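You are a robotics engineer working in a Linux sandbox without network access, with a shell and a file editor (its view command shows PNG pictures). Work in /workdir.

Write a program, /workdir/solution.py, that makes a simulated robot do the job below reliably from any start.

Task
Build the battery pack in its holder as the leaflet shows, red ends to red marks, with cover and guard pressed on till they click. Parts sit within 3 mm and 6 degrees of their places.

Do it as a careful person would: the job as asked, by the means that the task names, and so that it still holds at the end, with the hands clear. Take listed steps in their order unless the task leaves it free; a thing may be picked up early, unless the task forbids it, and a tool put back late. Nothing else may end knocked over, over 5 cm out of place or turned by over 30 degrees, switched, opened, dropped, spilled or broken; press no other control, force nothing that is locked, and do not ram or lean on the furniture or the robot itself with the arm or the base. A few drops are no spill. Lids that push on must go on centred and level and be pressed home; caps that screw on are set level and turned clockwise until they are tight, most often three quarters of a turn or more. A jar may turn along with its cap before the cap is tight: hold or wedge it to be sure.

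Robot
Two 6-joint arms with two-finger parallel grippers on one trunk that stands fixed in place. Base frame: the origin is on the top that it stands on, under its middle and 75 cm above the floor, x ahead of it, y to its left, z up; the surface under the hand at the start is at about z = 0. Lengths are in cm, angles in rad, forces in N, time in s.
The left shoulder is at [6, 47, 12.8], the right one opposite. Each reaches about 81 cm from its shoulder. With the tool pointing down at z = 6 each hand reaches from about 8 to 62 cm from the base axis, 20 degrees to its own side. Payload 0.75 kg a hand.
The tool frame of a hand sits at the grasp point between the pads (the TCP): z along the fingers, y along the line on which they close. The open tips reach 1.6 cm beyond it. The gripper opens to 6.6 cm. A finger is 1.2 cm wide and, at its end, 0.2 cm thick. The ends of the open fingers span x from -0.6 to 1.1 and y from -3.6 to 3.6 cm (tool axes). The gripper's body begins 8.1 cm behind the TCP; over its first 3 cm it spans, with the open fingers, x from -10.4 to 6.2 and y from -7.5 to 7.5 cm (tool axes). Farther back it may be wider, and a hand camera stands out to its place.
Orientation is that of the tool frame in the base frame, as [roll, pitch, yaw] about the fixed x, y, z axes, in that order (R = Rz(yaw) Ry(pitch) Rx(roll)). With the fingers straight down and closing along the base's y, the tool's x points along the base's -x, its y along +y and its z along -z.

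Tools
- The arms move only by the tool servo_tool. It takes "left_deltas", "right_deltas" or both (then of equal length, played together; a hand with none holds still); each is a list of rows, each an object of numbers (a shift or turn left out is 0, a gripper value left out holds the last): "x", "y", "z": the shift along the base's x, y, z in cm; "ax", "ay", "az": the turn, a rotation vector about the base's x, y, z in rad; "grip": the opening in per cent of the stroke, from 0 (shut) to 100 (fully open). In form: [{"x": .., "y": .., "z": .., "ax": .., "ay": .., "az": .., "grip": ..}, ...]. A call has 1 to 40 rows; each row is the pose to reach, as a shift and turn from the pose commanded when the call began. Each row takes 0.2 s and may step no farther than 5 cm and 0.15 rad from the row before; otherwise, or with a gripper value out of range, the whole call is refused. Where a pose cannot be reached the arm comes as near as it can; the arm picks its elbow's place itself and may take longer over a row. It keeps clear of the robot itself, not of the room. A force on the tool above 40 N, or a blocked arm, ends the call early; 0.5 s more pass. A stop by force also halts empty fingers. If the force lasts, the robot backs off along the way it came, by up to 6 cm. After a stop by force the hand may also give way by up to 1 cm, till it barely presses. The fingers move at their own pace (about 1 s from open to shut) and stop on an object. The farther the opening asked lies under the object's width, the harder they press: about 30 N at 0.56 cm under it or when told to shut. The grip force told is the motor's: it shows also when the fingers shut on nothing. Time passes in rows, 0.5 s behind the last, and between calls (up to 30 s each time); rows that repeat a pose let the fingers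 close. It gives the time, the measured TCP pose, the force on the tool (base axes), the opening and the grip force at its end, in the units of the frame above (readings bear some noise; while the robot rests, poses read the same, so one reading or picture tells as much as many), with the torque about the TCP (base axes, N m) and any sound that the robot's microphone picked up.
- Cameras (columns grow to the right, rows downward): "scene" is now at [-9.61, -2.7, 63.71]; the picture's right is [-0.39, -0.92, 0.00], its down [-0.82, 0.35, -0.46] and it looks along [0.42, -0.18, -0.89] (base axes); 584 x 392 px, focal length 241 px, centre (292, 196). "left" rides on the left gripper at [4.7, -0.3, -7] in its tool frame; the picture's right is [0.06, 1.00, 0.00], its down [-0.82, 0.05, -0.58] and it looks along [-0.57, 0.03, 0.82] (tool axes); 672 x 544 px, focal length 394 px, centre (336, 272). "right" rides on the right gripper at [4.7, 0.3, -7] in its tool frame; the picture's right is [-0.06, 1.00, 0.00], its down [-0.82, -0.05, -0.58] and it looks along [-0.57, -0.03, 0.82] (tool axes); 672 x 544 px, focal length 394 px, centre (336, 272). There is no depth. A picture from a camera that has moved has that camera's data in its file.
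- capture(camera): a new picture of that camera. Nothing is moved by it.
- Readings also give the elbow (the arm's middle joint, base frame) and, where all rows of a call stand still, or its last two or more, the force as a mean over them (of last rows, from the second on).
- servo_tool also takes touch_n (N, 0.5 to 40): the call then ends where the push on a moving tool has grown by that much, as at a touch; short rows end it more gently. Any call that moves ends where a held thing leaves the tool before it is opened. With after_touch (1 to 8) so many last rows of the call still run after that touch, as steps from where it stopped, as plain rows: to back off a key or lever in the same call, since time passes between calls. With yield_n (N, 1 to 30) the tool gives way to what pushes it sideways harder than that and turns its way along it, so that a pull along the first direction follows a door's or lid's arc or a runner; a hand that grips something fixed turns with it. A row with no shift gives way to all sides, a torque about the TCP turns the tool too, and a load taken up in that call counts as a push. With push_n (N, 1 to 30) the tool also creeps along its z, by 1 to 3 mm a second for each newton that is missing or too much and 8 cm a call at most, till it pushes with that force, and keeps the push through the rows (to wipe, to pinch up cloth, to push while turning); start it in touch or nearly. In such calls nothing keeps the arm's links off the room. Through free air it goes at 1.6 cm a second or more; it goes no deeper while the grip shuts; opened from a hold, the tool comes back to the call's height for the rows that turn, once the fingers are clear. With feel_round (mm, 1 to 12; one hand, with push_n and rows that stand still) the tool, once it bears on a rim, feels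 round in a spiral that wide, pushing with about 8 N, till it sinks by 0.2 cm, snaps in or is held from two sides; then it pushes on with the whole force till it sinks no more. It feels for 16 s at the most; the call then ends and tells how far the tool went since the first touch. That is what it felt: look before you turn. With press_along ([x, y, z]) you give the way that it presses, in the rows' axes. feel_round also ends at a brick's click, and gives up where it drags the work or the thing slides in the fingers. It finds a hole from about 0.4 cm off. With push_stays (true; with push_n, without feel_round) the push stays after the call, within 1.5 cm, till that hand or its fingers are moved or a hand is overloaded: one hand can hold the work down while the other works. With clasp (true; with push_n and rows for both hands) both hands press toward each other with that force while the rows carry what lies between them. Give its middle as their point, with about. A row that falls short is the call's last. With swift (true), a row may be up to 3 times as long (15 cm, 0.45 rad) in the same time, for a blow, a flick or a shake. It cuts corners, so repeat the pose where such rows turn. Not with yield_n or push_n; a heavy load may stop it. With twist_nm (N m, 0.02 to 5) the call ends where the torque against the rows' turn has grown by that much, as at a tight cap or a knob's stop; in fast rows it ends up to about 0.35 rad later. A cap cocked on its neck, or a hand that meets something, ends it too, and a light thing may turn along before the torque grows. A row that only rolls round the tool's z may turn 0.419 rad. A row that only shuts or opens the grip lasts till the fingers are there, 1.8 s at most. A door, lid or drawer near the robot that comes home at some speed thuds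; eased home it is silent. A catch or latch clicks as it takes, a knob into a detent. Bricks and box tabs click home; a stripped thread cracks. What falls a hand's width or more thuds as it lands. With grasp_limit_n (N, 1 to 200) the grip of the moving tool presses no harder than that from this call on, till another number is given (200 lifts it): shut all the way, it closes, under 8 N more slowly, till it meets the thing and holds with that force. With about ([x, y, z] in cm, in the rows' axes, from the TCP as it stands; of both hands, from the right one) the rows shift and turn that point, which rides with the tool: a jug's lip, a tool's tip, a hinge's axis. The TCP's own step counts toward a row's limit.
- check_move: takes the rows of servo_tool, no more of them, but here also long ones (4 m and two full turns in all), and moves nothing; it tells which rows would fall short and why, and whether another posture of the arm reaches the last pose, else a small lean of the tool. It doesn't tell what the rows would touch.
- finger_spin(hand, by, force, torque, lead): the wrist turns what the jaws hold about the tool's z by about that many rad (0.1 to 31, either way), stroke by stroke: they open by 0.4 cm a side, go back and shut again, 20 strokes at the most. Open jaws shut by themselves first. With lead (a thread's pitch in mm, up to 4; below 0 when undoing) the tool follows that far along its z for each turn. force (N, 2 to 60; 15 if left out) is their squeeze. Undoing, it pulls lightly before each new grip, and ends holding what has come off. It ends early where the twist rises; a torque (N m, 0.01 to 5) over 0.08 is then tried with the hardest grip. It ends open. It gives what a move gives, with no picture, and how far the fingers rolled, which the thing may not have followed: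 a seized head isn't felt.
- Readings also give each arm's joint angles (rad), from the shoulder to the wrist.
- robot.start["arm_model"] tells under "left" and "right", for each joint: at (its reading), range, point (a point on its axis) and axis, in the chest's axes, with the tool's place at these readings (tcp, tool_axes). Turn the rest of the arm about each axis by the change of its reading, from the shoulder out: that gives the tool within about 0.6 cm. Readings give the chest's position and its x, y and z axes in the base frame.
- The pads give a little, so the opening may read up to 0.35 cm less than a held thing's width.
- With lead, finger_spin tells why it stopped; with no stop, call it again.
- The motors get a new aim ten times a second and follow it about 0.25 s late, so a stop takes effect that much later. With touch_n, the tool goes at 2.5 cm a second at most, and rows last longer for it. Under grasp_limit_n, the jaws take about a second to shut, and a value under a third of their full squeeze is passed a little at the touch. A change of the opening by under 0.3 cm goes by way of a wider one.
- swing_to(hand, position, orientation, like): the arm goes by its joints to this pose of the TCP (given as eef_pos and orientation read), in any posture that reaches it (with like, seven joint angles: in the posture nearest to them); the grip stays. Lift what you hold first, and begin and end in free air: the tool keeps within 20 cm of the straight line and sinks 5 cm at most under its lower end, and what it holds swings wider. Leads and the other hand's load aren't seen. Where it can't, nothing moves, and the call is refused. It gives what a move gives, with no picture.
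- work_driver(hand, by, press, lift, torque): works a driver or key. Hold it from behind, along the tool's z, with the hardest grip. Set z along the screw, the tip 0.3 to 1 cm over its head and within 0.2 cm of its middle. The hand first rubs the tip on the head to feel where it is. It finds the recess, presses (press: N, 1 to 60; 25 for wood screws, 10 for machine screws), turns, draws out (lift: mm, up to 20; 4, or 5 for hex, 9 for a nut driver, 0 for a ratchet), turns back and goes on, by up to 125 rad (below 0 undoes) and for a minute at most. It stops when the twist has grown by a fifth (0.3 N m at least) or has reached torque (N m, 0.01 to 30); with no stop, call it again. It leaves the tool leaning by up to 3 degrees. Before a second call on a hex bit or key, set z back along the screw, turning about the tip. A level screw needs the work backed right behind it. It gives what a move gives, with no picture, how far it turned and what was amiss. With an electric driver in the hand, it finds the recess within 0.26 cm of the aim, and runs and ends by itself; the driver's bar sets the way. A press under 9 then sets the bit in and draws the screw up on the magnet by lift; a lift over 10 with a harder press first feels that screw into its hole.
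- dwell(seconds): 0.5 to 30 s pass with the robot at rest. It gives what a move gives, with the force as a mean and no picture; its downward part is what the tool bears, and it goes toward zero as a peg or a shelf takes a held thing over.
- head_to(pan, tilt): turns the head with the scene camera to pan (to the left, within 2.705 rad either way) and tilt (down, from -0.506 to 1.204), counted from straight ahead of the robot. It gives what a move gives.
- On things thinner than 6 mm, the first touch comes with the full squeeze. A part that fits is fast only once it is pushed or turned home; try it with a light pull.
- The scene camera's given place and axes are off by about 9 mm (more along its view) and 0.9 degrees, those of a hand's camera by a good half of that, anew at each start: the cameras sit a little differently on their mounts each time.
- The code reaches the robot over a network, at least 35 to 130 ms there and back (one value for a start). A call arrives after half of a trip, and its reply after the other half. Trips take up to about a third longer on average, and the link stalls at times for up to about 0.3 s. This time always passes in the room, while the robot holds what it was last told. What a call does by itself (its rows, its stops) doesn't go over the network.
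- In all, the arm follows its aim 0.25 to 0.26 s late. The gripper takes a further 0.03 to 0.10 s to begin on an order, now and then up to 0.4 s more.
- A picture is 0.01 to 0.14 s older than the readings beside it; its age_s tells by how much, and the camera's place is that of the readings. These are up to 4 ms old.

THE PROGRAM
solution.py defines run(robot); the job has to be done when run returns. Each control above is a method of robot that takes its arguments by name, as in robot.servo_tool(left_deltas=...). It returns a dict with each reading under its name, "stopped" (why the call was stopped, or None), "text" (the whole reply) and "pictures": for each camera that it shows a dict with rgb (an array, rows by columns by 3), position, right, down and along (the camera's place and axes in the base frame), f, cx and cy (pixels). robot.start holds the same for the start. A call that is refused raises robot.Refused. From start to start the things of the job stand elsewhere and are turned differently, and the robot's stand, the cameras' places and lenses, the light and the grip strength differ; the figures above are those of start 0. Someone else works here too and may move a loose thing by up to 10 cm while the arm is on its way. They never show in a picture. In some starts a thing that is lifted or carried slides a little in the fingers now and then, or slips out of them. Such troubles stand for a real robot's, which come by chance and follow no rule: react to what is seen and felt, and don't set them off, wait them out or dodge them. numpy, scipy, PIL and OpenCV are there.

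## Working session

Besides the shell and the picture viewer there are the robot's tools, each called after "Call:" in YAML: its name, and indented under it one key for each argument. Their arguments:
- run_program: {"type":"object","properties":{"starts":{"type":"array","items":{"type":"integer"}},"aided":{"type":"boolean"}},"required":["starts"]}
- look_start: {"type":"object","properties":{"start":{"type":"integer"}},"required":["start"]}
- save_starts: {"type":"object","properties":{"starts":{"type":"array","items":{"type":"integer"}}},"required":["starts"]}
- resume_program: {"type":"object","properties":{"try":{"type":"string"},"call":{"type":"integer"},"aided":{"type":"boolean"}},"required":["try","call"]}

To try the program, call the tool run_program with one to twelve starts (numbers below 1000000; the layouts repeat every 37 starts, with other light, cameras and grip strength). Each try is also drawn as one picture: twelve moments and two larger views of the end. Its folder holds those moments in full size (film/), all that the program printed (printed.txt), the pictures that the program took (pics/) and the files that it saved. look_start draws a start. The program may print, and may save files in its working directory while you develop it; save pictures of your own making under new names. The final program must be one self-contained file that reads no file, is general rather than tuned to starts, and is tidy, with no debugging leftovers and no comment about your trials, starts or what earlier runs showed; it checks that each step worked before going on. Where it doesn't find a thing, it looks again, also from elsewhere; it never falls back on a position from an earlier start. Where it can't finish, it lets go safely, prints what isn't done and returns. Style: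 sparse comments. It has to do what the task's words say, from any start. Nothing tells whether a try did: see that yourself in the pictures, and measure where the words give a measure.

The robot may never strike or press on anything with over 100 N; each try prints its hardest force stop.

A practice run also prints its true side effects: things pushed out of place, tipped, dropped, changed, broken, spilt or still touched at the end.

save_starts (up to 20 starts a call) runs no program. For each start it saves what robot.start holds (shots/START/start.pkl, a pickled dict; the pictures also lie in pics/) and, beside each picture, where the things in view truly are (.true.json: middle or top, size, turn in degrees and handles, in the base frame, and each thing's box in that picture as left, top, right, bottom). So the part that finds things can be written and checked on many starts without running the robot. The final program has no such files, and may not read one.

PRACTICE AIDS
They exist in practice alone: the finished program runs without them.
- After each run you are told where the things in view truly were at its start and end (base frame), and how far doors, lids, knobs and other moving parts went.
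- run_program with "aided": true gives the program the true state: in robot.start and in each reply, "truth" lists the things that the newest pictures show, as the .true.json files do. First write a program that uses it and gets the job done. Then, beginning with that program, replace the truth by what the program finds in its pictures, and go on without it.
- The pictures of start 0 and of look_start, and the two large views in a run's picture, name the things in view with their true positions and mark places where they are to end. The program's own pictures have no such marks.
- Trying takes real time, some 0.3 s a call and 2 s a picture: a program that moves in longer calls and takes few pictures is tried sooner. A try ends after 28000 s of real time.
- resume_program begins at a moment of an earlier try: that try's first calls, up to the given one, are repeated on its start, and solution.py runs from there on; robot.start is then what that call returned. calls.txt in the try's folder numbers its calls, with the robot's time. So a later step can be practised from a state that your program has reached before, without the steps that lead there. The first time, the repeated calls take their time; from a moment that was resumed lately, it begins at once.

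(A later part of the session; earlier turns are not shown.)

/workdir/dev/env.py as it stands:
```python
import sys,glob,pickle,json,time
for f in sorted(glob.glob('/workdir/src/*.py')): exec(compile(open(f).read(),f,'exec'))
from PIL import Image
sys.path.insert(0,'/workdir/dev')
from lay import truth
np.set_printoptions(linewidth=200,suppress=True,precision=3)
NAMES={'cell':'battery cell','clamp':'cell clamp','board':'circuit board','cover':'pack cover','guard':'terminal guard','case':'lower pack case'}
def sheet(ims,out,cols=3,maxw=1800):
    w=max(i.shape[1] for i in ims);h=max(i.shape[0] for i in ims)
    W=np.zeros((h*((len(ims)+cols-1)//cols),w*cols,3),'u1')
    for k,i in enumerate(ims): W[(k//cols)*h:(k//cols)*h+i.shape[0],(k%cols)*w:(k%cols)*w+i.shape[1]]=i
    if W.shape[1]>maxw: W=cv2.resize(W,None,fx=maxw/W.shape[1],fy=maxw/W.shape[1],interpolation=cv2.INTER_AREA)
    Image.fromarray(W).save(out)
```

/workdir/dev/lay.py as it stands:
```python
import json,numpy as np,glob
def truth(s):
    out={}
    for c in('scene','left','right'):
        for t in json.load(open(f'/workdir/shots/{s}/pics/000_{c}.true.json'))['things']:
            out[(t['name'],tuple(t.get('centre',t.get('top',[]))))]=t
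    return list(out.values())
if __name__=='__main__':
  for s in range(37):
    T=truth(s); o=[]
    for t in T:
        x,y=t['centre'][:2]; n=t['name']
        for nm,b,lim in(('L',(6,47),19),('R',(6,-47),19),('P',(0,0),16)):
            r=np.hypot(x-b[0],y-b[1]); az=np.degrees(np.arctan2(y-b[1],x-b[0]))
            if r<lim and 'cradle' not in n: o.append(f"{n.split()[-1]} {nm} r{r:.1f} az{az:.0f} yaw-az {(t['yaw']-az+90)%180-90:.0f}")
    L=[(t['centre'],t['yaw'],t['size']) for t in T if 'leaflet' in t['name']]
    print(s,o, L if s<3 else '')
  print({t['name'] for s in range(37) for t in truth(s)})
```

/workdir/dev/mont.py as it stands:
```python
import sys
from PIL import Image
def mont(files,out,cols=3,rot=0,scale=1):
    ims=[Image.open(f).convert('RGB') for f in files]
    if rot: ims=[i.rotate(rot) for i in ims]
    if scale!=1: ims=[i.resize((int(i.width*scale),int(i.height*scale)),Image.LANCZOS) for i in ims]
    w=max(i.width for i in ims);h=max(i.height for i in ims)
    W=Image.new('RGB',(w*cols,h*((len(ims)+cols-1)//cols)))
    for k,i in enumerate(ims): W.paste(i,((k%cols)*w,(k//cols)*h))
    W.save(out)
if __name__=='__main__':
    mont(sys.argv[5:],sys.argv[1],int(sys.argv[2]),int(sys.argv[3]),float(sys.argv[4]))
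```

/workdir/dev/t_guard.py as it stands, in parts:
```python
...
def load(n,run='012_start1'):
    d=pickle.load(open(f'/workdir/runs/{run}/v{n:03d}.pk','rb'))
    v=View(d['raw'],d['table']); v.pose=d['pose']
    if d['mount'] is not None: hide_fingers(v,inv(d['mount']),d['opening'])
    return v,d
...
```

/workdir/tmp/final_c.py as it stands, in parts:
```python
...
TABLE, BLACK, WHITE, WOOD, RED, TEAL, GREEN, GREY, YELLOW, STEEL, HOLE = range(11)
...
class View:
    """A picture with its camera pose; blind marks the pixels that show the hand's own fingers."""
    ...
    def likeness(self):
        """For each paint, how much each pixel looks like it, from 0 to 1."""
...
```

Call:
run_program:
  starts: [116,117,118,119,120,121,122,123,124,125,126,127]

```text
start 116: the program ran to its end; ended at 587 s after 484 calls; force stops 0; side effects: none; picture: runs/031_start116/film.png
truly, at the start (base frame, cm): battery cell middle [8.6, 31.1, 1.7], turned -76.0 degrees; battery cell middle [9.7, 26.6, 1.7], turned -76.0 degrees; battery cell middle [10.8, 22.1, 1.7], turned -76.0 degrees; battery cell middle [11.8, 17.7, 1.7], turned -76.0 degrees; battery cell middle [12.9, 13.2, 1.7], turned -76.0 degrees; cell clamp middle [32.4, 16.4, 0.5], turned -77.0 degrees; circuit board middle [18.3, -30.4, 1.0], turned 42.0 degrees; pack cover middle [34.9, -23.4, 2.8], turned -74.0 degrees; terminal guard middle [25.6, -45.2, 0.8], turned 133.0 degrees; lower pack case middle [27.0, -4.0, 3.3], turned -90.0 degrees; battery pack leaflet middle [55.2, 18.4, 13.3], turned -86.0 degrees; stereo camera leaflet middle [59.1, -28.0, 13.3], turned 90.0 degrees; cell cradle middle [10.8, 22.2, 0.6], turned -76.0 degrees
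truly, at the end (base frame, cm): battery cell middle [26.9, -4.1, 2.9], turned 90.0 degrees; battery cell middle [26.9, -1.8, 2.9], turned -90.0 degrees; battery cell middle [26.9, -6.3, 2.9], turned 90.0 degrees; battery cell middle [26.9, 0.5, 2.9], turned 90.0 degrees; battery cell middle [27.0, -8.5, 2.9], turned -90.0 degrees; cell clamp middle [26.9, -4.1, 4.3], turned -90.0 degrees; circuit board middle [27.0, -4.1, 5.8], turned -90.0 degrees; pack cover middle [27.0, -4.0, 4.8], turned -90.0 degrees; terminal guard middle [27.0, -4.0, 7.1], turned 90.0 degrees; cell cradle middle [10.6, 22.8, 0.6], turned -77.0 degrees; stereo camera leaflet middle [59.1, -28.0, 13.3], turned 90.0 degrees; battery pack leaflet middle [55.2, 18.4, 13.3], turned -86.0 degrees; lower pack case middle [27.0, -4.0, 3.3], turned -90.0 degrees

start 117: the program ran to its end; ended at 645 s after 507 calls; force stops 0; side effects: none; picture: runs/031_start117/film.png
truly, at the start (base frame, cm): battery cell middle [16.0, 24.8, 1.7], turned -121.0 degrees; battery cell middle [13.6, 20.8, 1.7], turned -121.0 degrees; battery cell middle [11.2, 16.9, 1.7], turned -121.0 degrees; battery cell middle [8.8, 13.0, 1.7], turned -121.0 degrees; battery cell middle [6.4, 9.1, 1.7], turned -121.0 degrees; cell clamp middle [39.5, -2.0, 0.5], turned 66.0 degrees; circuit board middle [25.0, -25.0, 1.0], turned 169.0 degrees; pack cover middle [40.4, -22.0, 2.8], turned 95.0 degrees; terminal guard middle [22.1, -40.5, 0.8], turned -82.0 degrees; lower pack case middle [27.0, -4.0, 3.3], turned -90.0 degrees; battery pack leaflet middle [60.6, 19.5, 13.3], turned -91.0 degrees; cell cradle middle [11.2, 17.0, 0.6], turned -121.0 degrees; stereo camera leaflet middle [59.1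, -28.0, 13.3], turned 90.0 degrees
truly, at the end (base frame, cm): battery cell middle [26.9, -4.0, 2.9], turned 90.0 degrees; battery cell middle [27.1, -1.7, 2.9], turned -90.0 degrees; battery cell middle [27.0, -6.2, 2.9], turned 90.0 degrees; battery cell middle [26.9, 0.5, 2.9], turned 90.0 degrees; battery cell middle [26.9, -8.4, 2.9], turned -90.0 degrees; cell clamp middle [27.0, -4.0, 4.3], turned -90.0 degrees; circuit board middle [27.0, -4.0, 5.8], turned -90.0 degrees; pack cover middle [27.0, -4.0, 4.8], turned 90.0 degrees; terminal guard middle [27.0, -4.0, 7.1], turned -90.0 degrees; cell cradle middle [11.1, 17.0, 0.6], turned -121.0 degrees; stereo camera leaflet middle [59.1, -28.0, 13.3], turned 90.0 degrees; battery pack leaflet middle [60.6, 19.5, 13.3], turned -91.0 degrees; lower pack case middle [27.0, -4.0, 3.3], turned -90.0 degrees

start 118: the program ran to its end; ended at 583 s after 466 calls; force stops 0; side effects: none; picture: runs/031_start118/film.png
truly, at the start (base frame, cm): battery cell middle [16.4, 33.0, 1.7], turned -104.0 degrees; battery cell middle [15.2, 28.5, 1.7], turned -104.0 degrees; battery cell middle [14.1, 24.0, 1.7], turned -104.0 degrees; battery cell middle [12.9, 19.6, 1.7], turned -104.0 degrees; battery cell middle [11.8, 15.1, 1.7], turned -104.0 degrees; cell clamp middle [28.4, 27.3, 0.5], turned -110.0 degrees; circuit board middle [11.6, -0.6, 1.0], turned -99.0 degrees; pack cover middle [36.8, -21.5, 2.8], turned -117.0 degrees; terminal guard middle [25.2, -45.0, 0.8], turned -90.0 degrees; lower pack case middle [27.0, 1.0, 3.3], turned -90.0 degrees; battery pack leaflet middle [58.2, 23.0, 13.3], turned -79.0 degrees; cell cradle middle [14.1, 24.1, 0.6], turned -104.0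 degrees; stereo camera leaflet middle [59.1, -23.0, 13.3], turned 90.0 degrees
truly, at the end (base frame, cm): battery cell middle [27.0, 1.0, 2.9], turned 90.0 degrees; battery cell middle [27.0, 3.3, 2.9], turned -90.0 degrees; battery cell middle [26.9, -1.2, 2.9], turned 90.0 degrees; battery cell middle [27.0, 5.5, 2.9], turned 90.0 degrees; battery cell middle [27.1, -3.4, 2.9], turned -90.0 degrees; circuit board middle [27.0, 1.0, 5.8], turned -90.0 degrees; pack cover middle [27.0, 1.0, 4.8], turned 90.0 degrees; terminal guard middle [27.0, 1.0, 7.1], turned -90.0 degrees; cell cradle middle [14.0, 24.3, 0.6], turned -104.0 degrees; battery pack leaflet middle [58.2, 23.0, 13.3], turned -79.0 degrees; stereo camera leaflet middle [59.1, -23.0, 13.3], turned 90.0 degrees

start 119: the program ran to its end; ended at 550 s after 459 calls; force stops 0; side effects: none; picture: runs/031_start119/film.png
truly, at the start (base frame, cm): battery cell middle [12.7, 30.1, 1.7], turned -84.0 degrees; battery cell middle [13.2, 25.5, 1.7], turned -84.0 degrees; battery cell middle [13.7, 20.9, 1.7], turned -84.0 degrees; battery cell middle [14.1, 16.3, 1.7], turned -84.0 degrees; battery cell middle [14.6, 11.8, 1.7], turned -84.0 degrees; cell clamp middle [42.4, 14.3, 0.5], turned 149.0 degrees; circuit board middle [11.0, -21.5, 1.0], turned 159.0 degrees; pack cover middle [36.3, -24.6, 2.8], turned 109.0 degrees; terminal guard middle [20.9, -36.2, 0.8], turned 159.0 degrees; lower pack case middle [27.0, 6.0, 3.3], turned -90.0 degrees; battery pack leaflet middle [61.5, 27.2, 13.3], turned -90.0 degrees; cell cradle middle [13.7, 21.0, 0.6], turned -84.0 degrees; stereo camera leaflet middle [59.1, -18.0, 13.3], turned 90.0 degrees
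truly, at the end (base frame, cm): battery cell middle [26.9, 6.0, 2.9], turned 90.0 degrees; battery cell middle [27.0, 8.3, 2.9], turned -90.0 degrees; battery cell middle [26.9, 3.8, 2.9], turned 90.0 degrees; battery cell middle [26.9, 10.4, 2.9], turned 90.0 degrees; battery cell middle [27.0, 1.5, 2.9], turned -90.0 degrees; cell clamp middle [26.9, 6.1, 4.3], turned 90.0 degrees; circuit board middle [26.9, 6.0, 5.8], turned -90.0 degrees; pack cover middle [27.0, 6.0, 4.8], turned -90.0 degrees; terminal guard middle [27.0, 6.0, 7.1], turned 90.0 degrees; desktop computer plug middle [8.8, -71.0, 7.5], turned 90.0 degrees; cell cradle middle [13.7, 20.8, 0.6], turned -84.0 degrees; battery pack leaflet middle [61.5, 27.2, 13.3], turned -90.0 degrees; lower pack case middle [27.0, 6.0, 3.3], turned -90.0 degrees

start 120: the program ran to its end; ended at 567 s after 458 calls; force stops 0; side effects: none; picture: runs/031_start120/film.png
truly, at the start (base frame, cm): battery cell middle [19.3, 29.8, 1.7], turned -70.0 degrees; battery cell middle [20.8, 25.5, 1.7], turned -70.0 degrees; battery cell middle [22.4, 21.1, 1.7], turned -70.0 degrees; battery cell middle [24.0, 16.8, 1.7], turned -70.0 degrees; battery cell middle [25.6, 12.5, 1.7], turned -70.0 degrees; cell clamp middle [39.5, -9.6, 0.5], turned -73.0 degrees; circuit board middle [2.6, -21.3, 1.0], turned 101.0 degrees; pack cover middle [32.0, -34.8, 2.8], turned 105.0 degrees; terminal guard middle [21.5, -22.2, 0.8], turned 60.0 degrees; lower pack case middle [27.0, -4.0, 3.3], turned -90.0 degrees; cell cradle middle [22.4, 21.2, 0.6], turned -70.0 degrees; battery pack leaflet middle [45.5, 32.6, 13.3], turned -81.0 degrees; stereo camera leaflet middle [59.1, -28.0, 13.3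], turned 90.0 degrees
truly, at the end (base frame, cm): battery cell middle [27.1, -4.0, 2.9], turned 90.0 degrees; battery cell middle [27.0, -1.8, 2.9], turned -90.0 degrees; battery cell middle [27.0, -6.3, 2.9], turned 90.0 degrees; battery cell middle [27.1, 0.5, 2.9], turned 90.0 degrees; battery cell middle [27.1, -8.4, 2.9], turned -90.0 degrees; cell clamp middle [27.0, -4.0, 4.3], turned -90.0 degrees; pack cover middle [27.0, -4.0, 4.8], turned 90.0 degrees; terminal guard middle [27.0, -4.0, 7.1], turned -90.0 degrees; battery pack leaflet middle [45.5, 32.6, 13.3], turned -81.0 degrees; cell cradle middle [22.4, 21.3, 0.6], turned -70.0 degrees; stereo camera leaflet middle [59.1, -28.0, 13.3], turned 90.0 degrees; lower pack case middle [27.0, -4.0, 3.3], turned -90.0 degrees

start 121: the program ran to its end; ended at 559 s after 462 calls; force stops 0; side effects: none; picture: runs/031_start121/film.png
truly, at the start (base frame, cm): battery cell middle [0.9, 30.6, 1.7], turned -91.0 degrees; battery cell middle [0.8, 26.0, 1.7], turned -91.0 degrees; battery cell middle [0.7, 21.4, 1.7], turned -91.0 degrees; battery cell middle [0.6, 16.8, 1.7], turned -91.0 degrees; battery cell middle [0.5, 12.2, 1.7], turned -91.0 degrees; cell clamp middle [14.5, 34.0, 0.5], turned 168.0 degrees; circuit board middle [4.8, -22.7, 1.0], turned 95.0 degrees; pack cover middle [23.9, -22.2, 2.8], turned 8.0 degrees; terminal guard middle [18.9, -37.5, 0.8], turned 154.0 degrees; battery pack leaflet middle [46.2, 26.8, 13.3], turned -92.0 degrees; stereo camera leaflet middle [49.1, -23.0, 13.3], turned 90.0 degrees; lower pack case middle [17.0, 1.0, 3.3], turned -90.0 degrees; camera cover middle [67.5, -3.5, 2.2], turned 90.0 degrees; cell cradle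 middle [0.7, 21.5, 0.6], turned -91.0 degrees
truly, at the end (base frame, cm): battery cell middle [16.9, 1.0, 2.9], turned 90.0 degrees; battery cell middle [17.0, 3.2, 2.9], turned -90.0 degrees; battery cell middle [16.9, -1.3, 2.9], turned 90.0 degrees; battery cell middle [16.9, 5.4, 2.9], turned 90.0 degrees; battery cell middle [16.9, -3.4, 2.9], turned -90.0 degrees; cell clamp middle [17.0, 0.9, 4.3], turned 90.0 degrees; pack cover middle [17.0, 1.0, 4.8], turned -90.0 degrees; terminal guard middle [17.0, 1.0, 7.1], turned 90.0 degrees; battery pack leaflet middle [46.2, 26.8, 13.3], turned -92.0 degrees; stereo camera leaflet middle [49.1, -23.0, 13.3], turned 90.0 degrees; cell cradle middle [0.7, 21.7, 0.6], turned -91.0 degrees

start 122: the program ran to its end; ended at 573 s after 471 calls; force stops 0; side effects: none; picture: runs/031_start122/film.png
truly, at the start (base frame, cm): battery cell middle [33.3, 29.5, 1.7], turned -105.0 degrees; battery cell middle [32.1, 25.0, 1.7], turned -105.0 degrees; battery cell middle [30.9, 20.6, 1.7], turned -105.0 degrees; battery cell middle [29.7, 16.2, 1.7], turned -105.0 degrees; battery cell middle [28.5, 11.7, 1.7], turned -105.0 degrees; cell clamp middle [13.2, 4.3, 0.5], turned 79.0 degrees; circuit board middle [21.5, -27.8, 1.0], turned -47.0 degrees; pack cover middle [38.1, -23.7, 2.8], turned -113.0 degrees; terminal guard middle [12.9, -8.6, 0.8], turned 167.0 degrees; cell cradle middle [30.9, 20.7, 0.6], turned -105.0 degrees; lower pack case middle [27.0, -4.0, 3.3], turned -90.0 degrees; battery pack leaflet middle [55.0, 19.5, 13.3], turned -80.0 degrees; stereo camera leaflet middle [59.1, -28.0, 13.3], turned 90.0 degrees
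truly, at the end (base frame, cm): battery cell middle [27.0, -4.0, 2.9], turned 91.0 degrees; battery cell middle [27.0, -1.7, 2.9], turned -90.0 degrees; battery cell middle [27.1, -6.2, 2.9], turned 90.0 degrees; battery cell middle [27.0, 0.5, 2.9], turned 90.0 degrees; battery cell middle [27.1, -8.4, 2.9], turned -90.0 degrees; circuit board middle [27.1, -4.0, 5.8], turned -90.0 degrees; pack cover middle [27.0, -4.0, 4.8], turned 90.0 degrees; terminal guard middle [27.0, -4.0, 7.1], turned 90.0 degrees; cell cradle middle [30.9, 20.6, 0.6], turned -105.0 degrees; desktop computer plug middle [8.8, -81.0, 7.5], turned 90.0 degrees; stereo camera leaflet middle [59.1, -28.0, 13.3], turned 90.0 degrees; battery pack leaflet middle [55.0, 19.5, 13.3], turned -80.0 degrees

start 123: the program ran to its end; ended at 586 s after 474 calls; force stops 0; side effects: none; picture: runs/031_start123/film.png
truly, at the start (base frame, cm): battery cell middle [23.1, 39.9, 1.7], turned -108.0 degrees; battery cell middle [21.7, 35.5, 1.7], turned -108.0 degrees; battery cell middle [20.2, 31.2, 1.7], turned -108.0 degrees; battery cell middle [18.8, 26.8, 1.7], turned -108.0 degrees; battery cell middle [17.3, 22.4, 1.7], turned -108.0 degrees; cell clamp middle [37.6, 29.5, 0.5], turned 52.0 degrees; circuit board middle [14.1, -6.2, 1.0], turned 87.0 degrees; pack cover middle [35.8, -20.0, 2.8], turned 142.0 degrees; terminal guard middle [9.6, -31.8, 0.8], turned -93.0 degrees; cell cradle middle [20.2, 31.2, 0.6], turned -108.0 degrees; stereo camera leaflet middle [59.1, -18.0, 13.3], turned 90.0 degrees; battery pack leaflet middle [56.5, 29.9, 13.3], turned -90.0 degrees
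truly, at the end (base frame, cm): battery cell middle [27.0, 5.9, 2.9], turned 90.0 degrees; battery cell middle [27.0, 8.2, 2.9], turned -90.0 degrees; battery cell middle [27.0, 3.7, 2.9], turned 90.0 degrees; battery cell middle [26.9, 10.4, 2.9], turned 90.0 degrees; battery cell middle [26.9, 1.5, 2.9], turned -90.0 degrees; circuit board middle [27.0, 5.9, 5.8], turned -90.0 degrees; pack cover middle [27.0, 6.0, 4.8], turned 90.0 degrees; terminal guard middle [27.0, 6.0, 7.1], turned 90.0 degrees; cell cradle middle [20.2, 31.1, 0.6], turned -108.0 degrees; desktop computer plug middle [8.8, -71.0, 7.5], turned 90.0 degrees; battery pack leaflet middle [56.5, 29.9, 13.3], turned -90.0 degrees; lower pack case middle [27.0, 6.0, 3.3], turned -90.0 degrees

start 124: the program ran to its end; ended at 628 s after 496 calls; force stops 0; side effects: none; picture: runs/031_start124/film.png
truly, at the start (base frame, cm): battery cell middle [35.5, 40.0, 1.7], turned -112.0 degrees; battery cell middle [33.8, 35.8, 1.7], turned -112.0 degrees; battery cell middle [32.0, 31.5, 1.7], turned -112.0 degrees; battery cell middle [30.3, 27.3, 1.7], turned -112.0 degrees; battery cell middle [28.5, 23.0, 1.7], turned -112.0 degrees; cell clamp middle [38.2, 9.1, 0.5], turned 88.0 degrees; circuit board middle [6.4, -19.2, 1.0], turned -29.0 degrees; pack cover middle [37.3, -12.3, 2.8], turned 58.0 degrees; terminal guard middle [32.6, -42.2, 0.8], turned 157.0 degrees; lower pack case middle [27.0, 6.0, 3.3], turned -90.0 degrees; cell cradle middle [32.0, 31.6, 0.6], turned -112.0 degrees; battery pack leaflet middle [54.0, 26.1, 13.3], turned -89.0 degrees; stereo camera leaflet middle [59.1, -18.0, 13.3], turned 90.0 degrees
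truly, at the end (base frame, cm): battery cell middle [27.0, 3.7, 2.9], turned -90.0 degrees; battery cell middle [26.9, 6.0, 2.9], turned 90.0 degrees; battery cell middle [26.9, 8.2, 2.9], turned 90.0 degrees; battery cell middle [26.9, 10.4, 2.9], turned 90.0 degrees; battery cell middle [27.0, 1.6, 2.9], turned -90.0 degrees; cell clamp middle [27.0, 6.0, 4.3], turned 90.0 degrees; pack cover middle [27.0, 6.0, 4.8], turned -90.0 degrees; terminal guard middle [27.0, 6.0, 7.1], turned 90.0 degrees; cell cradle middle [31.9, 31.5, 0.6], turned -112.0 degrees; battery pack leaflet middle [54.0, 26.1, 13.3], turned -89.0 degrees; lower pack case middle [27.0, 6.0, 3.3], turned -90.0 degrees

start 125: the program ran to its end; ended at 597 s after 462 calls; force stops 0; side effects: none; picture: runs/031_start125/film.png
truly, at the start (base frame, cm): battery cell middle [25.4, 44.4, 1.7], turned -95.0 degrees; battery cell middle [25.0, 39.8, 1.7], turned -95.0 degrees; battery cell middle [24.6, 35.2, 1.7], turned -95.0 degrees; battery cell middle [24.2, 30.6, 1.7], turned -95.0 degrees; battery cell middle [23.8, 26.1, 1.7], turned -95.0 degrees; cell clamp middle [39.9, 21.0, 0.5], turned 121.0 degrees; circuit board middle [16.2, -33.5, 1.0], turned 15.0 degrees; pack cover middle [34.6, -22.8, 2.8], turned -75.0 degrees; terminal guard middle [17.3, -7.7, 0.8], turned -24.0 degrees; cell cradle middle [24.6, 35.3, 0.6], turned -95.0 degrees; stereo camera leaflet middle [59.1, -18.0, 13.3], turned 90.0 degrees; battery pack leaflet middle [56.6, 32.5, 13.3], turned -90.0 degrees; lower pack case middle [27.0, 6.0, 3.3], turned -90.0 degrees
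truly, at the end (base frame, cm): pack cover middle [27.0, 6.0, 4.8], turned 90.0 degrees; terminal guard middle [27.0, 6.0, 7.1], turned -90.0 degrees; cell cradle middle [24.5, 35.3, 0.6], turned -95.0 degrees; battery pack leaflet middle [56.6, 32.5, 13.3], turned -90.0 degrees; lower pack case middle [27.0, 6.0, 3.3], turned -90.0 degrees

start 126: the program ran to its end; ended at 589 s after 464 calls; force stops 0; side effects: none; picture: runs/031_start126/film.png
truly, at the start (base frame, cm): battery cell middle [11.7, 34.6, 1.7], turned -85.0 degrees; battery cell middle [12.1, 30.0, 1.7], turned -85.0 degrees; battery cell middle [12.6, 25.4, 1.7], turned -85.0 degrees; battery cell middle [13.0, 20.8, 1.7], turned -85.0 degrees; battery cell middle [13.4, 16.3, 1.7], turned -85.0 degrees; cell clamp middle [22.2, 29.1, 0.5], turned 79.0 degrees; circuit board middle [31.5, -49.2, 1.0], turned -130.0 degrees; pack cover middle [22.8, -28.9, 2.8], turned -26.0 degrees; terminal guard middle [3.8, -33.0, 0.8], turned -37.0 degrees; stereo camera leaflet middle [54.1, -28.0, 13.3], turned 90.0 degrees; battery pack leaflet middle [44.4, 28.5, 13.3], turned -106.0 degrees; lower pack case middle [22.0, -4.0, 3.3], turned -90.0 degrees; cell cradle middle [12.5, 25.5, 0.6], turned -85.0 degrees; camera cover middle [72.5, -8.5, 2.2], turned 90.0 degrees
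truly, at the end (base frame, cm): battery cell middle [22.0, -4.0, 2.9], turned 90.0 degrees; battery cell middle [22.0, -1.9, 2.9], turned -90.0 degrees; battery cell middle [22.0, -6.3, 2.9], turned 90.0 degrees; battery cell middle [22.0, 0.4, 2.9], turned 90.0 degrees; battery cell middle [22.0, -8.5, 2.9], turned -90.0 degrees; cell clamp middle [22.0, -4.1, 4.3], turned 90.0 degrees; circuit board middle [22.1, -4.1, 5.8], turned -90.0 degrees; pack cover middle [22.0, -4.1, 4.8], turned -90.0 degrees; terminal guard middle [22.0, -4.1, 7.1], turned -90.0 degrees; battery pack leaflet middle [44.4, 28.5, 13.3], turned -106.0 degrees; cell cradle middle [12.4, 26.1, 0.6], turned -85.0 degrees; stereo camera leaflet middle [54.1, -28.0, 13.3], turned 90.0 degrees

start 127: the program ran to its end; ended at 637 s after 519 calls; force stops 0; side effects: none; picture: runs/031_start127/film.png
truly, at the start (base frame, cm): battery cell middle [16.1, 36.8, 1.7], turned -93.0 degrees; battery cell middle [15.9, 32.2, 1.7], turned -94.0 degrees; battery cell middle [15.6, 27.6, 1.7], turned -94.0 degrees; battery cell middle [15.3, 23.1, 1.7], turned -93.0 degrees; battery cell middle [15.0, 18.5, 1.7], turned -94.0 degrees; cell clamp middle [27.9, 29.3, 0.5], turned 54.0 degrees; circuit board middle [15.4, -34.5, 1.0], turned -152.0 degrees; pack cover middle [30.5, -17.1, 2.8], turned -85.0 degrees; terminal guard middle [35.8, -31.3, 0.8], turned 49.0 degrees; lower pack case middle [27.0, 6.0, 3.3], turned -90.0 degrees; stereo camera leaflet middle [59.1, -18.0, 13.3], turned 90.0 degrees; cell cradle middle [15.6, 27.7, 0.6], turned -94.0 degrees; battery pack leaflet middle [54.0, 36.7, 13.3], turned -88.0 degrees
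truly, at the end (base frame, cm): battery cell middle [26.9, 6.0, 2.9], turned 90.0 degrees; battery cell middle [27.0, 8.3, 2.9], turned -90.0 degrees; battery cell middle [27.0, 3.8, 2.9], turned 90.0 degrees; battery cell middle [27.0, 10.5, 2.9], turned 90.0 degrees; battery cell middle [27.1, 1.6, 2.9], turned -90.0 degrees; cell clamp middle [27.1, 6.0, 4.3], turned -90.0 degrees; circuit board middle [27.0, 6.0, 5.8], turned -90.0 degrees; pack cover middle [27.0, 6.0, 4.8], turned 90.0 degrees; terminal guard middle [27.0, 6.0, 7.1], turned 90.0 degrees; cell cradle middle [15.5, 28.1, 0.6], turned -94.0 degrees; desktop computer plug middle [8.8, -71.0, 7.5], turned 90.0 degrees; battery pack leaflet middle [54.0, 36.7, 13.3], turned -88.0 degrees; lower pack case middle [27.0, 6.0, 3.3], turned -90.0 degrees
```

```bash
cd /workdir && ls runs/031_start125 runs/031_start125/film && ls runs/031_start125/pics | grep png | tr '\n' ' ' && echo && sed -n '1,6p' runs/031_start125/calls.txt | cut -c1-250 && grep -n capture runs/031_start125/calls.txt | tail -22 | cut -c1-160; cat runs/031_start*/printed.txt | head; grep -ilE "left the tool|snap|click" runs/031_start*/calls.txt | wc -l
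```

```text
runs/031_start125:
calls.txt
film
film.png
pics
printed.txt
solution.py

runs/031_start125/film:
00_0s.png
01_22s.png
02_62s.png
03_91s.png
04_116s.png
05_146s.png
06_196s.png
07_244s.png
08_301s.png
09_376s.png
10_498s.png
11_597s.png
000_left.png 000_right.png 000_scene.png 007_scene.png 012_right.png 017_right.png 023_right.png 028_right.png 037_left.png 041_left.png 046_left.png 051_left.png 056_left.png 060_left.png 074_left.png 081_left.png 105_left.png 110_left.png 115_left.png 130_left.png 137_left.png 160_left.png 166_left.png 170_left.png 183_left.png 193_left.png 208_left.png 213_left.png 217_left.png 230_left.png 236_left.png 255_left.png 260_left.png 265_left.png 278_left.png 285_left.png 302_left.png 309_left.png 313_left.png 323_left.png 329_left.png 354_left.png 362_right.png 366_right.png 378_right.png 385_right.png 406_right.png 411_right.png 415_right.png 429_right.png 434_right.png 459_left.png 463_left.png 478_left.png 485_left.png 
1 0.3 s check_move
2 4.7 s servo_tool
3 4.8 s check_move
4 7.5 s servo_tool
5 8.6 s head_to
6 8.8 s capture
232:232 303.6 s capture
244:244 321.3 s capture
251:251 328.2 s capture
267:267 349.5 s capture
273:273 360.1 s capture
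277:277 362.6 s capture
287:287 374.6 s capture
292:292 379.7 s capture
316:316 410.1 s capture
323:323 419.7 s capture
327:327 422.0 s capture
339:339 438.3 s capture
345:345 444.2 s capture
365:365 472.3 s capture
370:370 478.9 s capture
374:374 481.2 s capture
387:387 501.2 s capture
392:392 507.4 s capture
416:416 541.0 s capture
420:420 547.5 s capture
434:434 564.8 s capture
441:441 571.4 s capture
0
```

```bash
cd /workdir && cat runs/031_start125/pics/302_left.json | head -c 600; echo; for d in runs/031_start*; do echo -n "$(basename $d):$(ls $d/pics/*.png | wc -l) "; done; echo; cat dev/cells.py
```

```text
{"position": [23.36, 13.04, 16.31], "right": [0.8631, 0.5042, 0.0274], "down": [0.3094, -0.5709, 0.7605], "along": [0.3991, -0.648, -0.6488], "f": 393.6, "cx": 336.0, "cy": 272.0, "age_s": 0.053}
031_start116:56 031_start117:59 031_start118:55 031_start119:55 031_start120:55 031_start121:55 031_start122:55 031_start123:55 031_start124:58 031_start125:55 031_start126:55 031_start127:60 
import sys,glob,re
sys.path.insert(0,'/workdir/dev')
from PIL import Image
from mont import mont
fs=[]
for d in sorted(glob.glob(f'/workdir/runs/{sys.argv[1]}*')):
    g=sorted(glob.glob(d+f'/f*_level_{sys.argv[2]}.jpg'))
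    if g: fs.append(g[-1])
mont(fs,'/workdir/tmp/m.png',4,0,0.5)
```

```bash
cd /workdir && cat > dev/t_final.py <<'E'
import sys; sys.path.insert(0,'/workdir/dev')
from env import *
import os
from mont import mont
# Re-measures the hidden parts in a finished try's pictures: the last view of each stage with open fingers.
def pic(f):
    p=json.load(open(f[:-4]+'.json')); p['rgb']=np.array(Image.open(f).convert('RGB')); return p
out={k:[] for k in ('cell','clamp','board')}
for d in sorted(glob.glob(f'/workdir/runs/{sys.argv[1]}*')):
    fs=[f for f in sorted(glob.glob(d+'/pics/*.png')) if 'scene' not in f and not os.path.basename(f).startswith('000')]
    rows=[]
    for i,f in enumerate(fs):
        p=pic(f); v=View(p); m=v.likeness()
        rows.append((i,f,m[TEAL].mean(),m[GREEN].mean(),p['position'],p['along']))
    n=len(fs); case_y=None
    shift_=[int(a) for a in os.environ.get('S'+d[-3:],'0,0,0').split(',')]
    for k,o,s in zip(('cell','clamp','board'),(19,14,9),shift_): out[k].append(fs[n-o-s])
for k in out:
    ims=[np.array(Image.open(f).convert('RGB'))[::-1,::-1] for f in out[k]]
    ims=[cv2.putText(im.copy(),f.split('start')[1][:3],(10,40),0,1.3,(255,0,255),3) for im,f in zip(ims,out[k])]
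    sheet(ims,f'/workdir/tmp/m_{k}.png',4,1500)
E
python3 dev/t_final.py 031
```

```text
(no output)
```

View /workdir/tmp/m_cell.png

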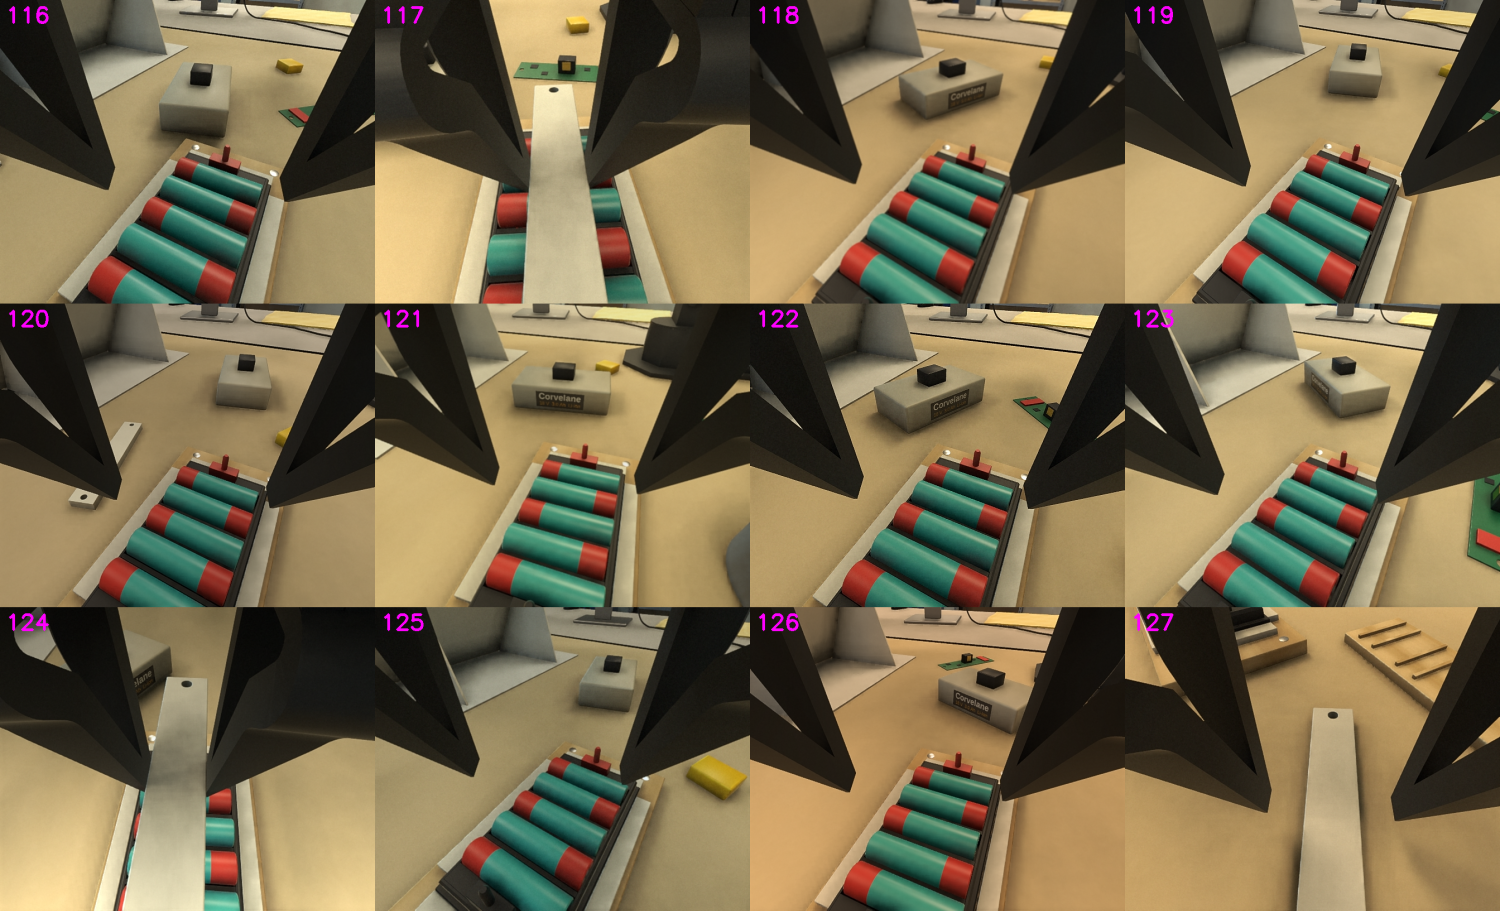

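View /workdir/tmp/m_board.png

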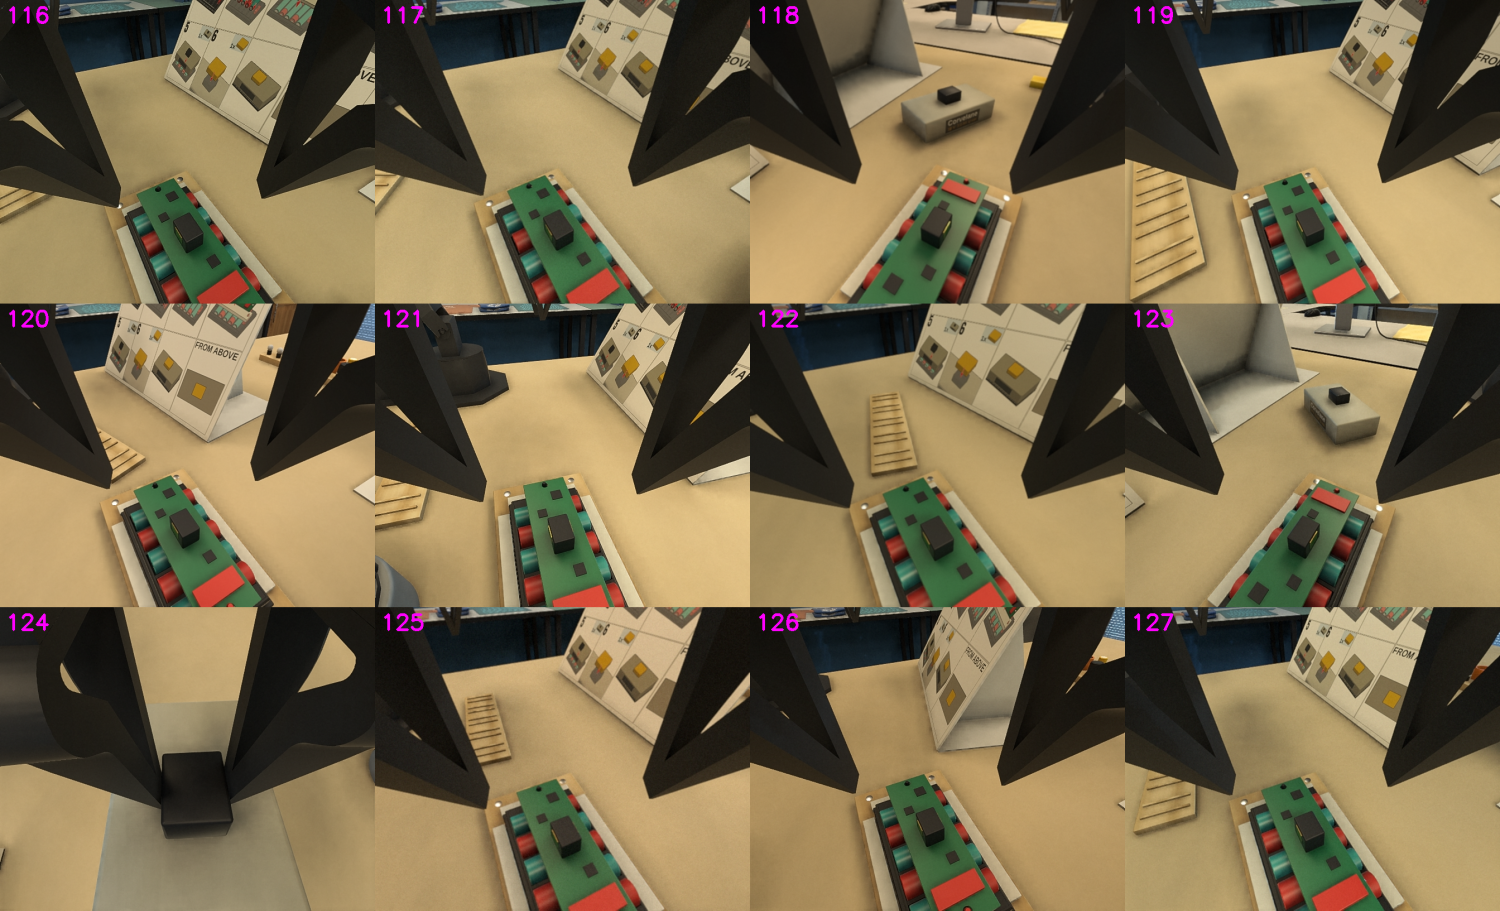

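```bash
cd /workdir && cat > dev/t_strip.py <<'E'
import sys; sys.path.insert(0,'/workdir/dev')
from env import *
import os
ims=[]
for a in sys.argv[2:]:
    run,lo,hi=a.split(':')
    fs=[f for f in sorted(glob.glob(f'/workdir/runs/{run}/pics/*.png'))][int(lo):int(hi) if hi else None]
    for f in fs:
        im=cv2.resize(np.array(Image.open(f).convert('RGB'))[::-1,::-1],(336,272),interpolation=cv2.INTER_AREA)
        ims.append(cv2.putText(im.copy(),run[-3:]+' '+os.path.basename(f)[:5],(5,30),0,1.0,(255,0,255),2))
sheet(ims,'/workdir/tmp/m.png',int(sys.argv[1]),1700)
E
python3 dev/t_strip.py 8 031_start117:36:52 031_start124:36: 
```

```text
(no output)
```

View /workdir/tmp/m.png

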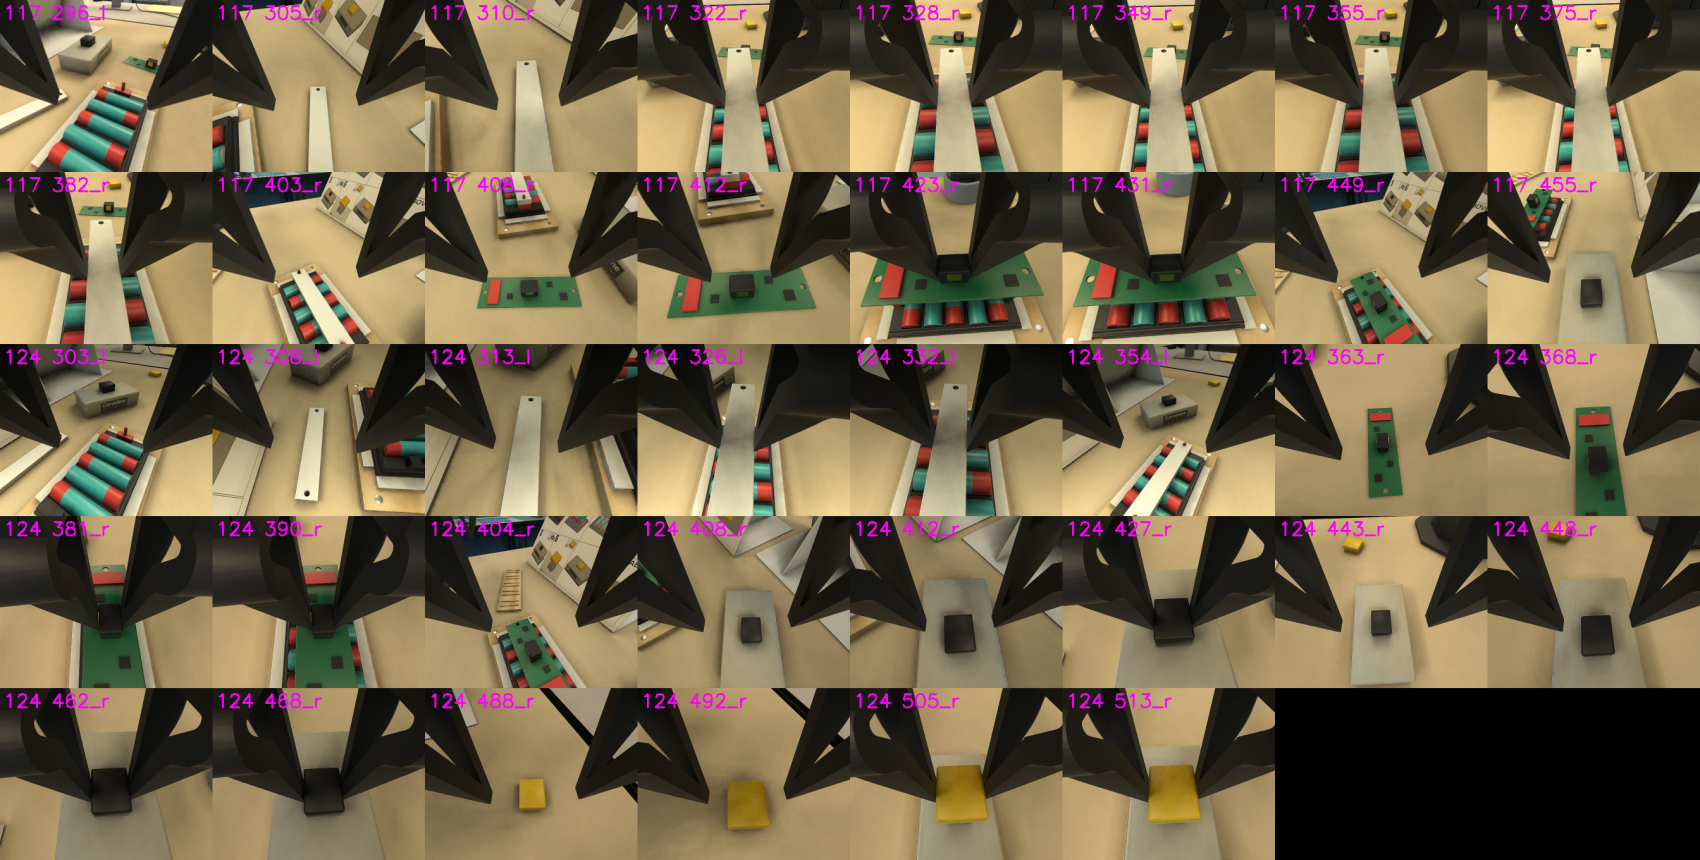

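```bash
cd /workdir && python3 dev/t_strip.py 10 031_start127:34:52 031_start116:4:38 && S117=4,0,0 S124=3,3,3 S127=5,0,0 python3 dev/t_final.py 031 && python3 -c "
from PIL import Image
im=Image.open('/workdir/tmp/m_clamp.png'); im.resize((1200,im.height*1200//im.width)).save('/workdir/tmp/m_clamp.png')"
```

```text
(no output)
```

View /workdir/tmp/m.png

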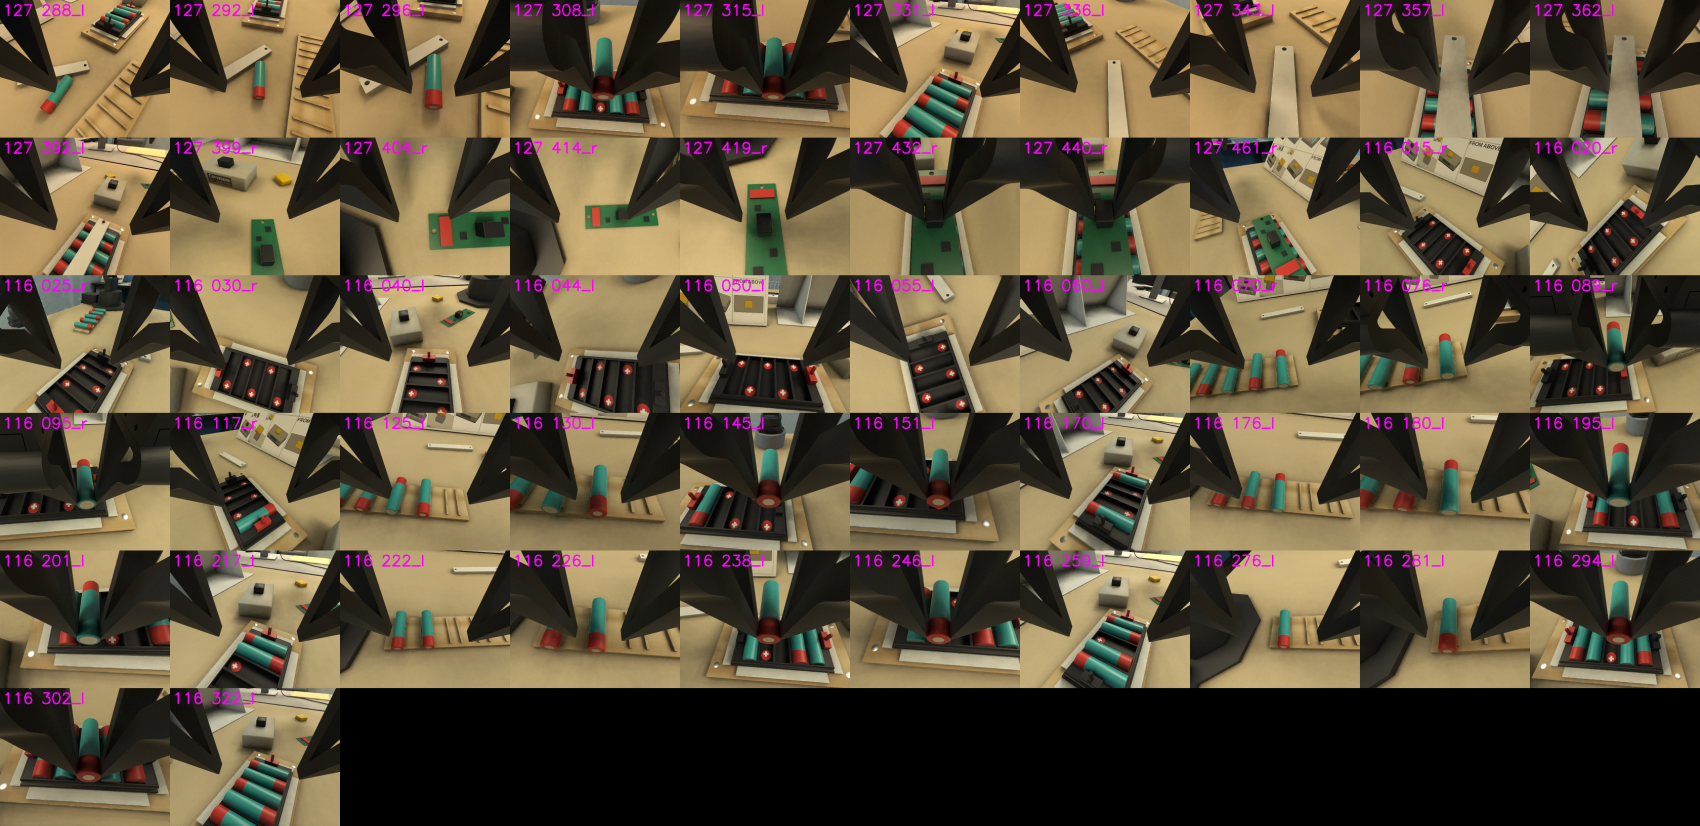

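View /workdir/tmp/m_clamp.png

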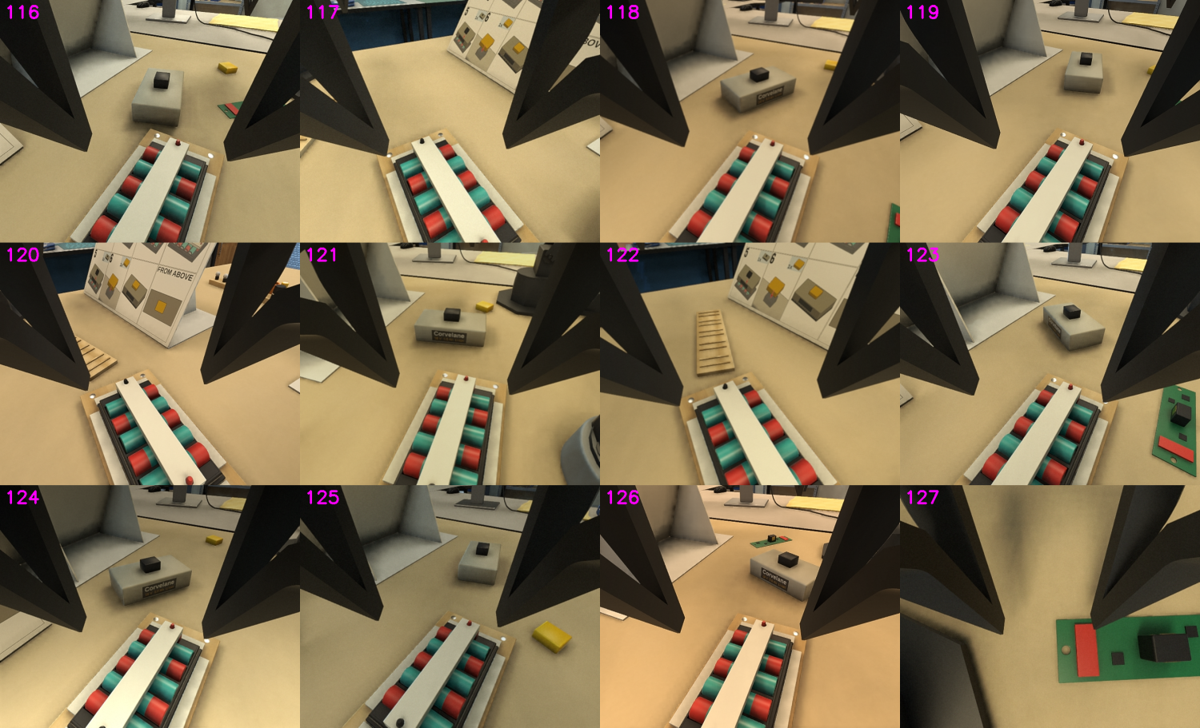

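```bash
cd /workdir && python3 dev/t_strip.py 6 031_start127:30:36 031_start124:49:55 && awk '$1>=245 && $1<=272' runs/031_start127/calls.txt | tr '\n' ';'; echo; python3 - <<'E'
from PIL import Image
import glob
ims=[Image.open(sorted(glob.glob(f'/workdir/runs/031_start{s}/film/*.png'))[-1]).convert('RGB') for s in (117,124,125,127)]
w=420; ims=[i.resize((w,i.height*w//i.width)) for i in ims]
top=Image.open('/workdir/tmp/m.png'); W=Image.new('RGB',(1700,top.height+ims[0].height))
W.paste(top,(0,0))
for k,i in enumerate(ims): W.paste(i,(k*w,top.height))
W.save('/workdir/tmp/m2.png')
E
md5sum solution.py runs/031_start127/solution.py
```

```text
245 309.4 s servo_tool;246 310.8 s servo_tool;247 310.9 s check_move;248 314.4 s servo_tool;249 316.1 s servo_tool;250 317.9 s servo_tool;251 318.1 s check_move;252 320.4 s servo_tool;253 320.5 s capture;254 321.1 s check_move;255 321.1 s check_move;256 323.3 s servo_tool;257 323.4 s capture;258 323.9 s check_move;259 324.0 s check_move;260 325.4 s servo_tool;261 325.5 s capture;262 326.6 s servo_tool;263 327.6 s servo_tool;264 328.6 s servo_tool;265 329.6 s servo_tool;266 330.6 s servo_tool;267 332.2 s servo_tool;268 333.6 s servo_tool;269 333.7 s check_move;270 338.7 s servo_tool;271 339.7 s servo_tool;272 339.8 s capture;
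8ffe05456e7ca64b44324a45580c5fa5  solution.py
8ffe05456e7ca64b44324a45580c5fa5  runs/031_start127/solution.py
```

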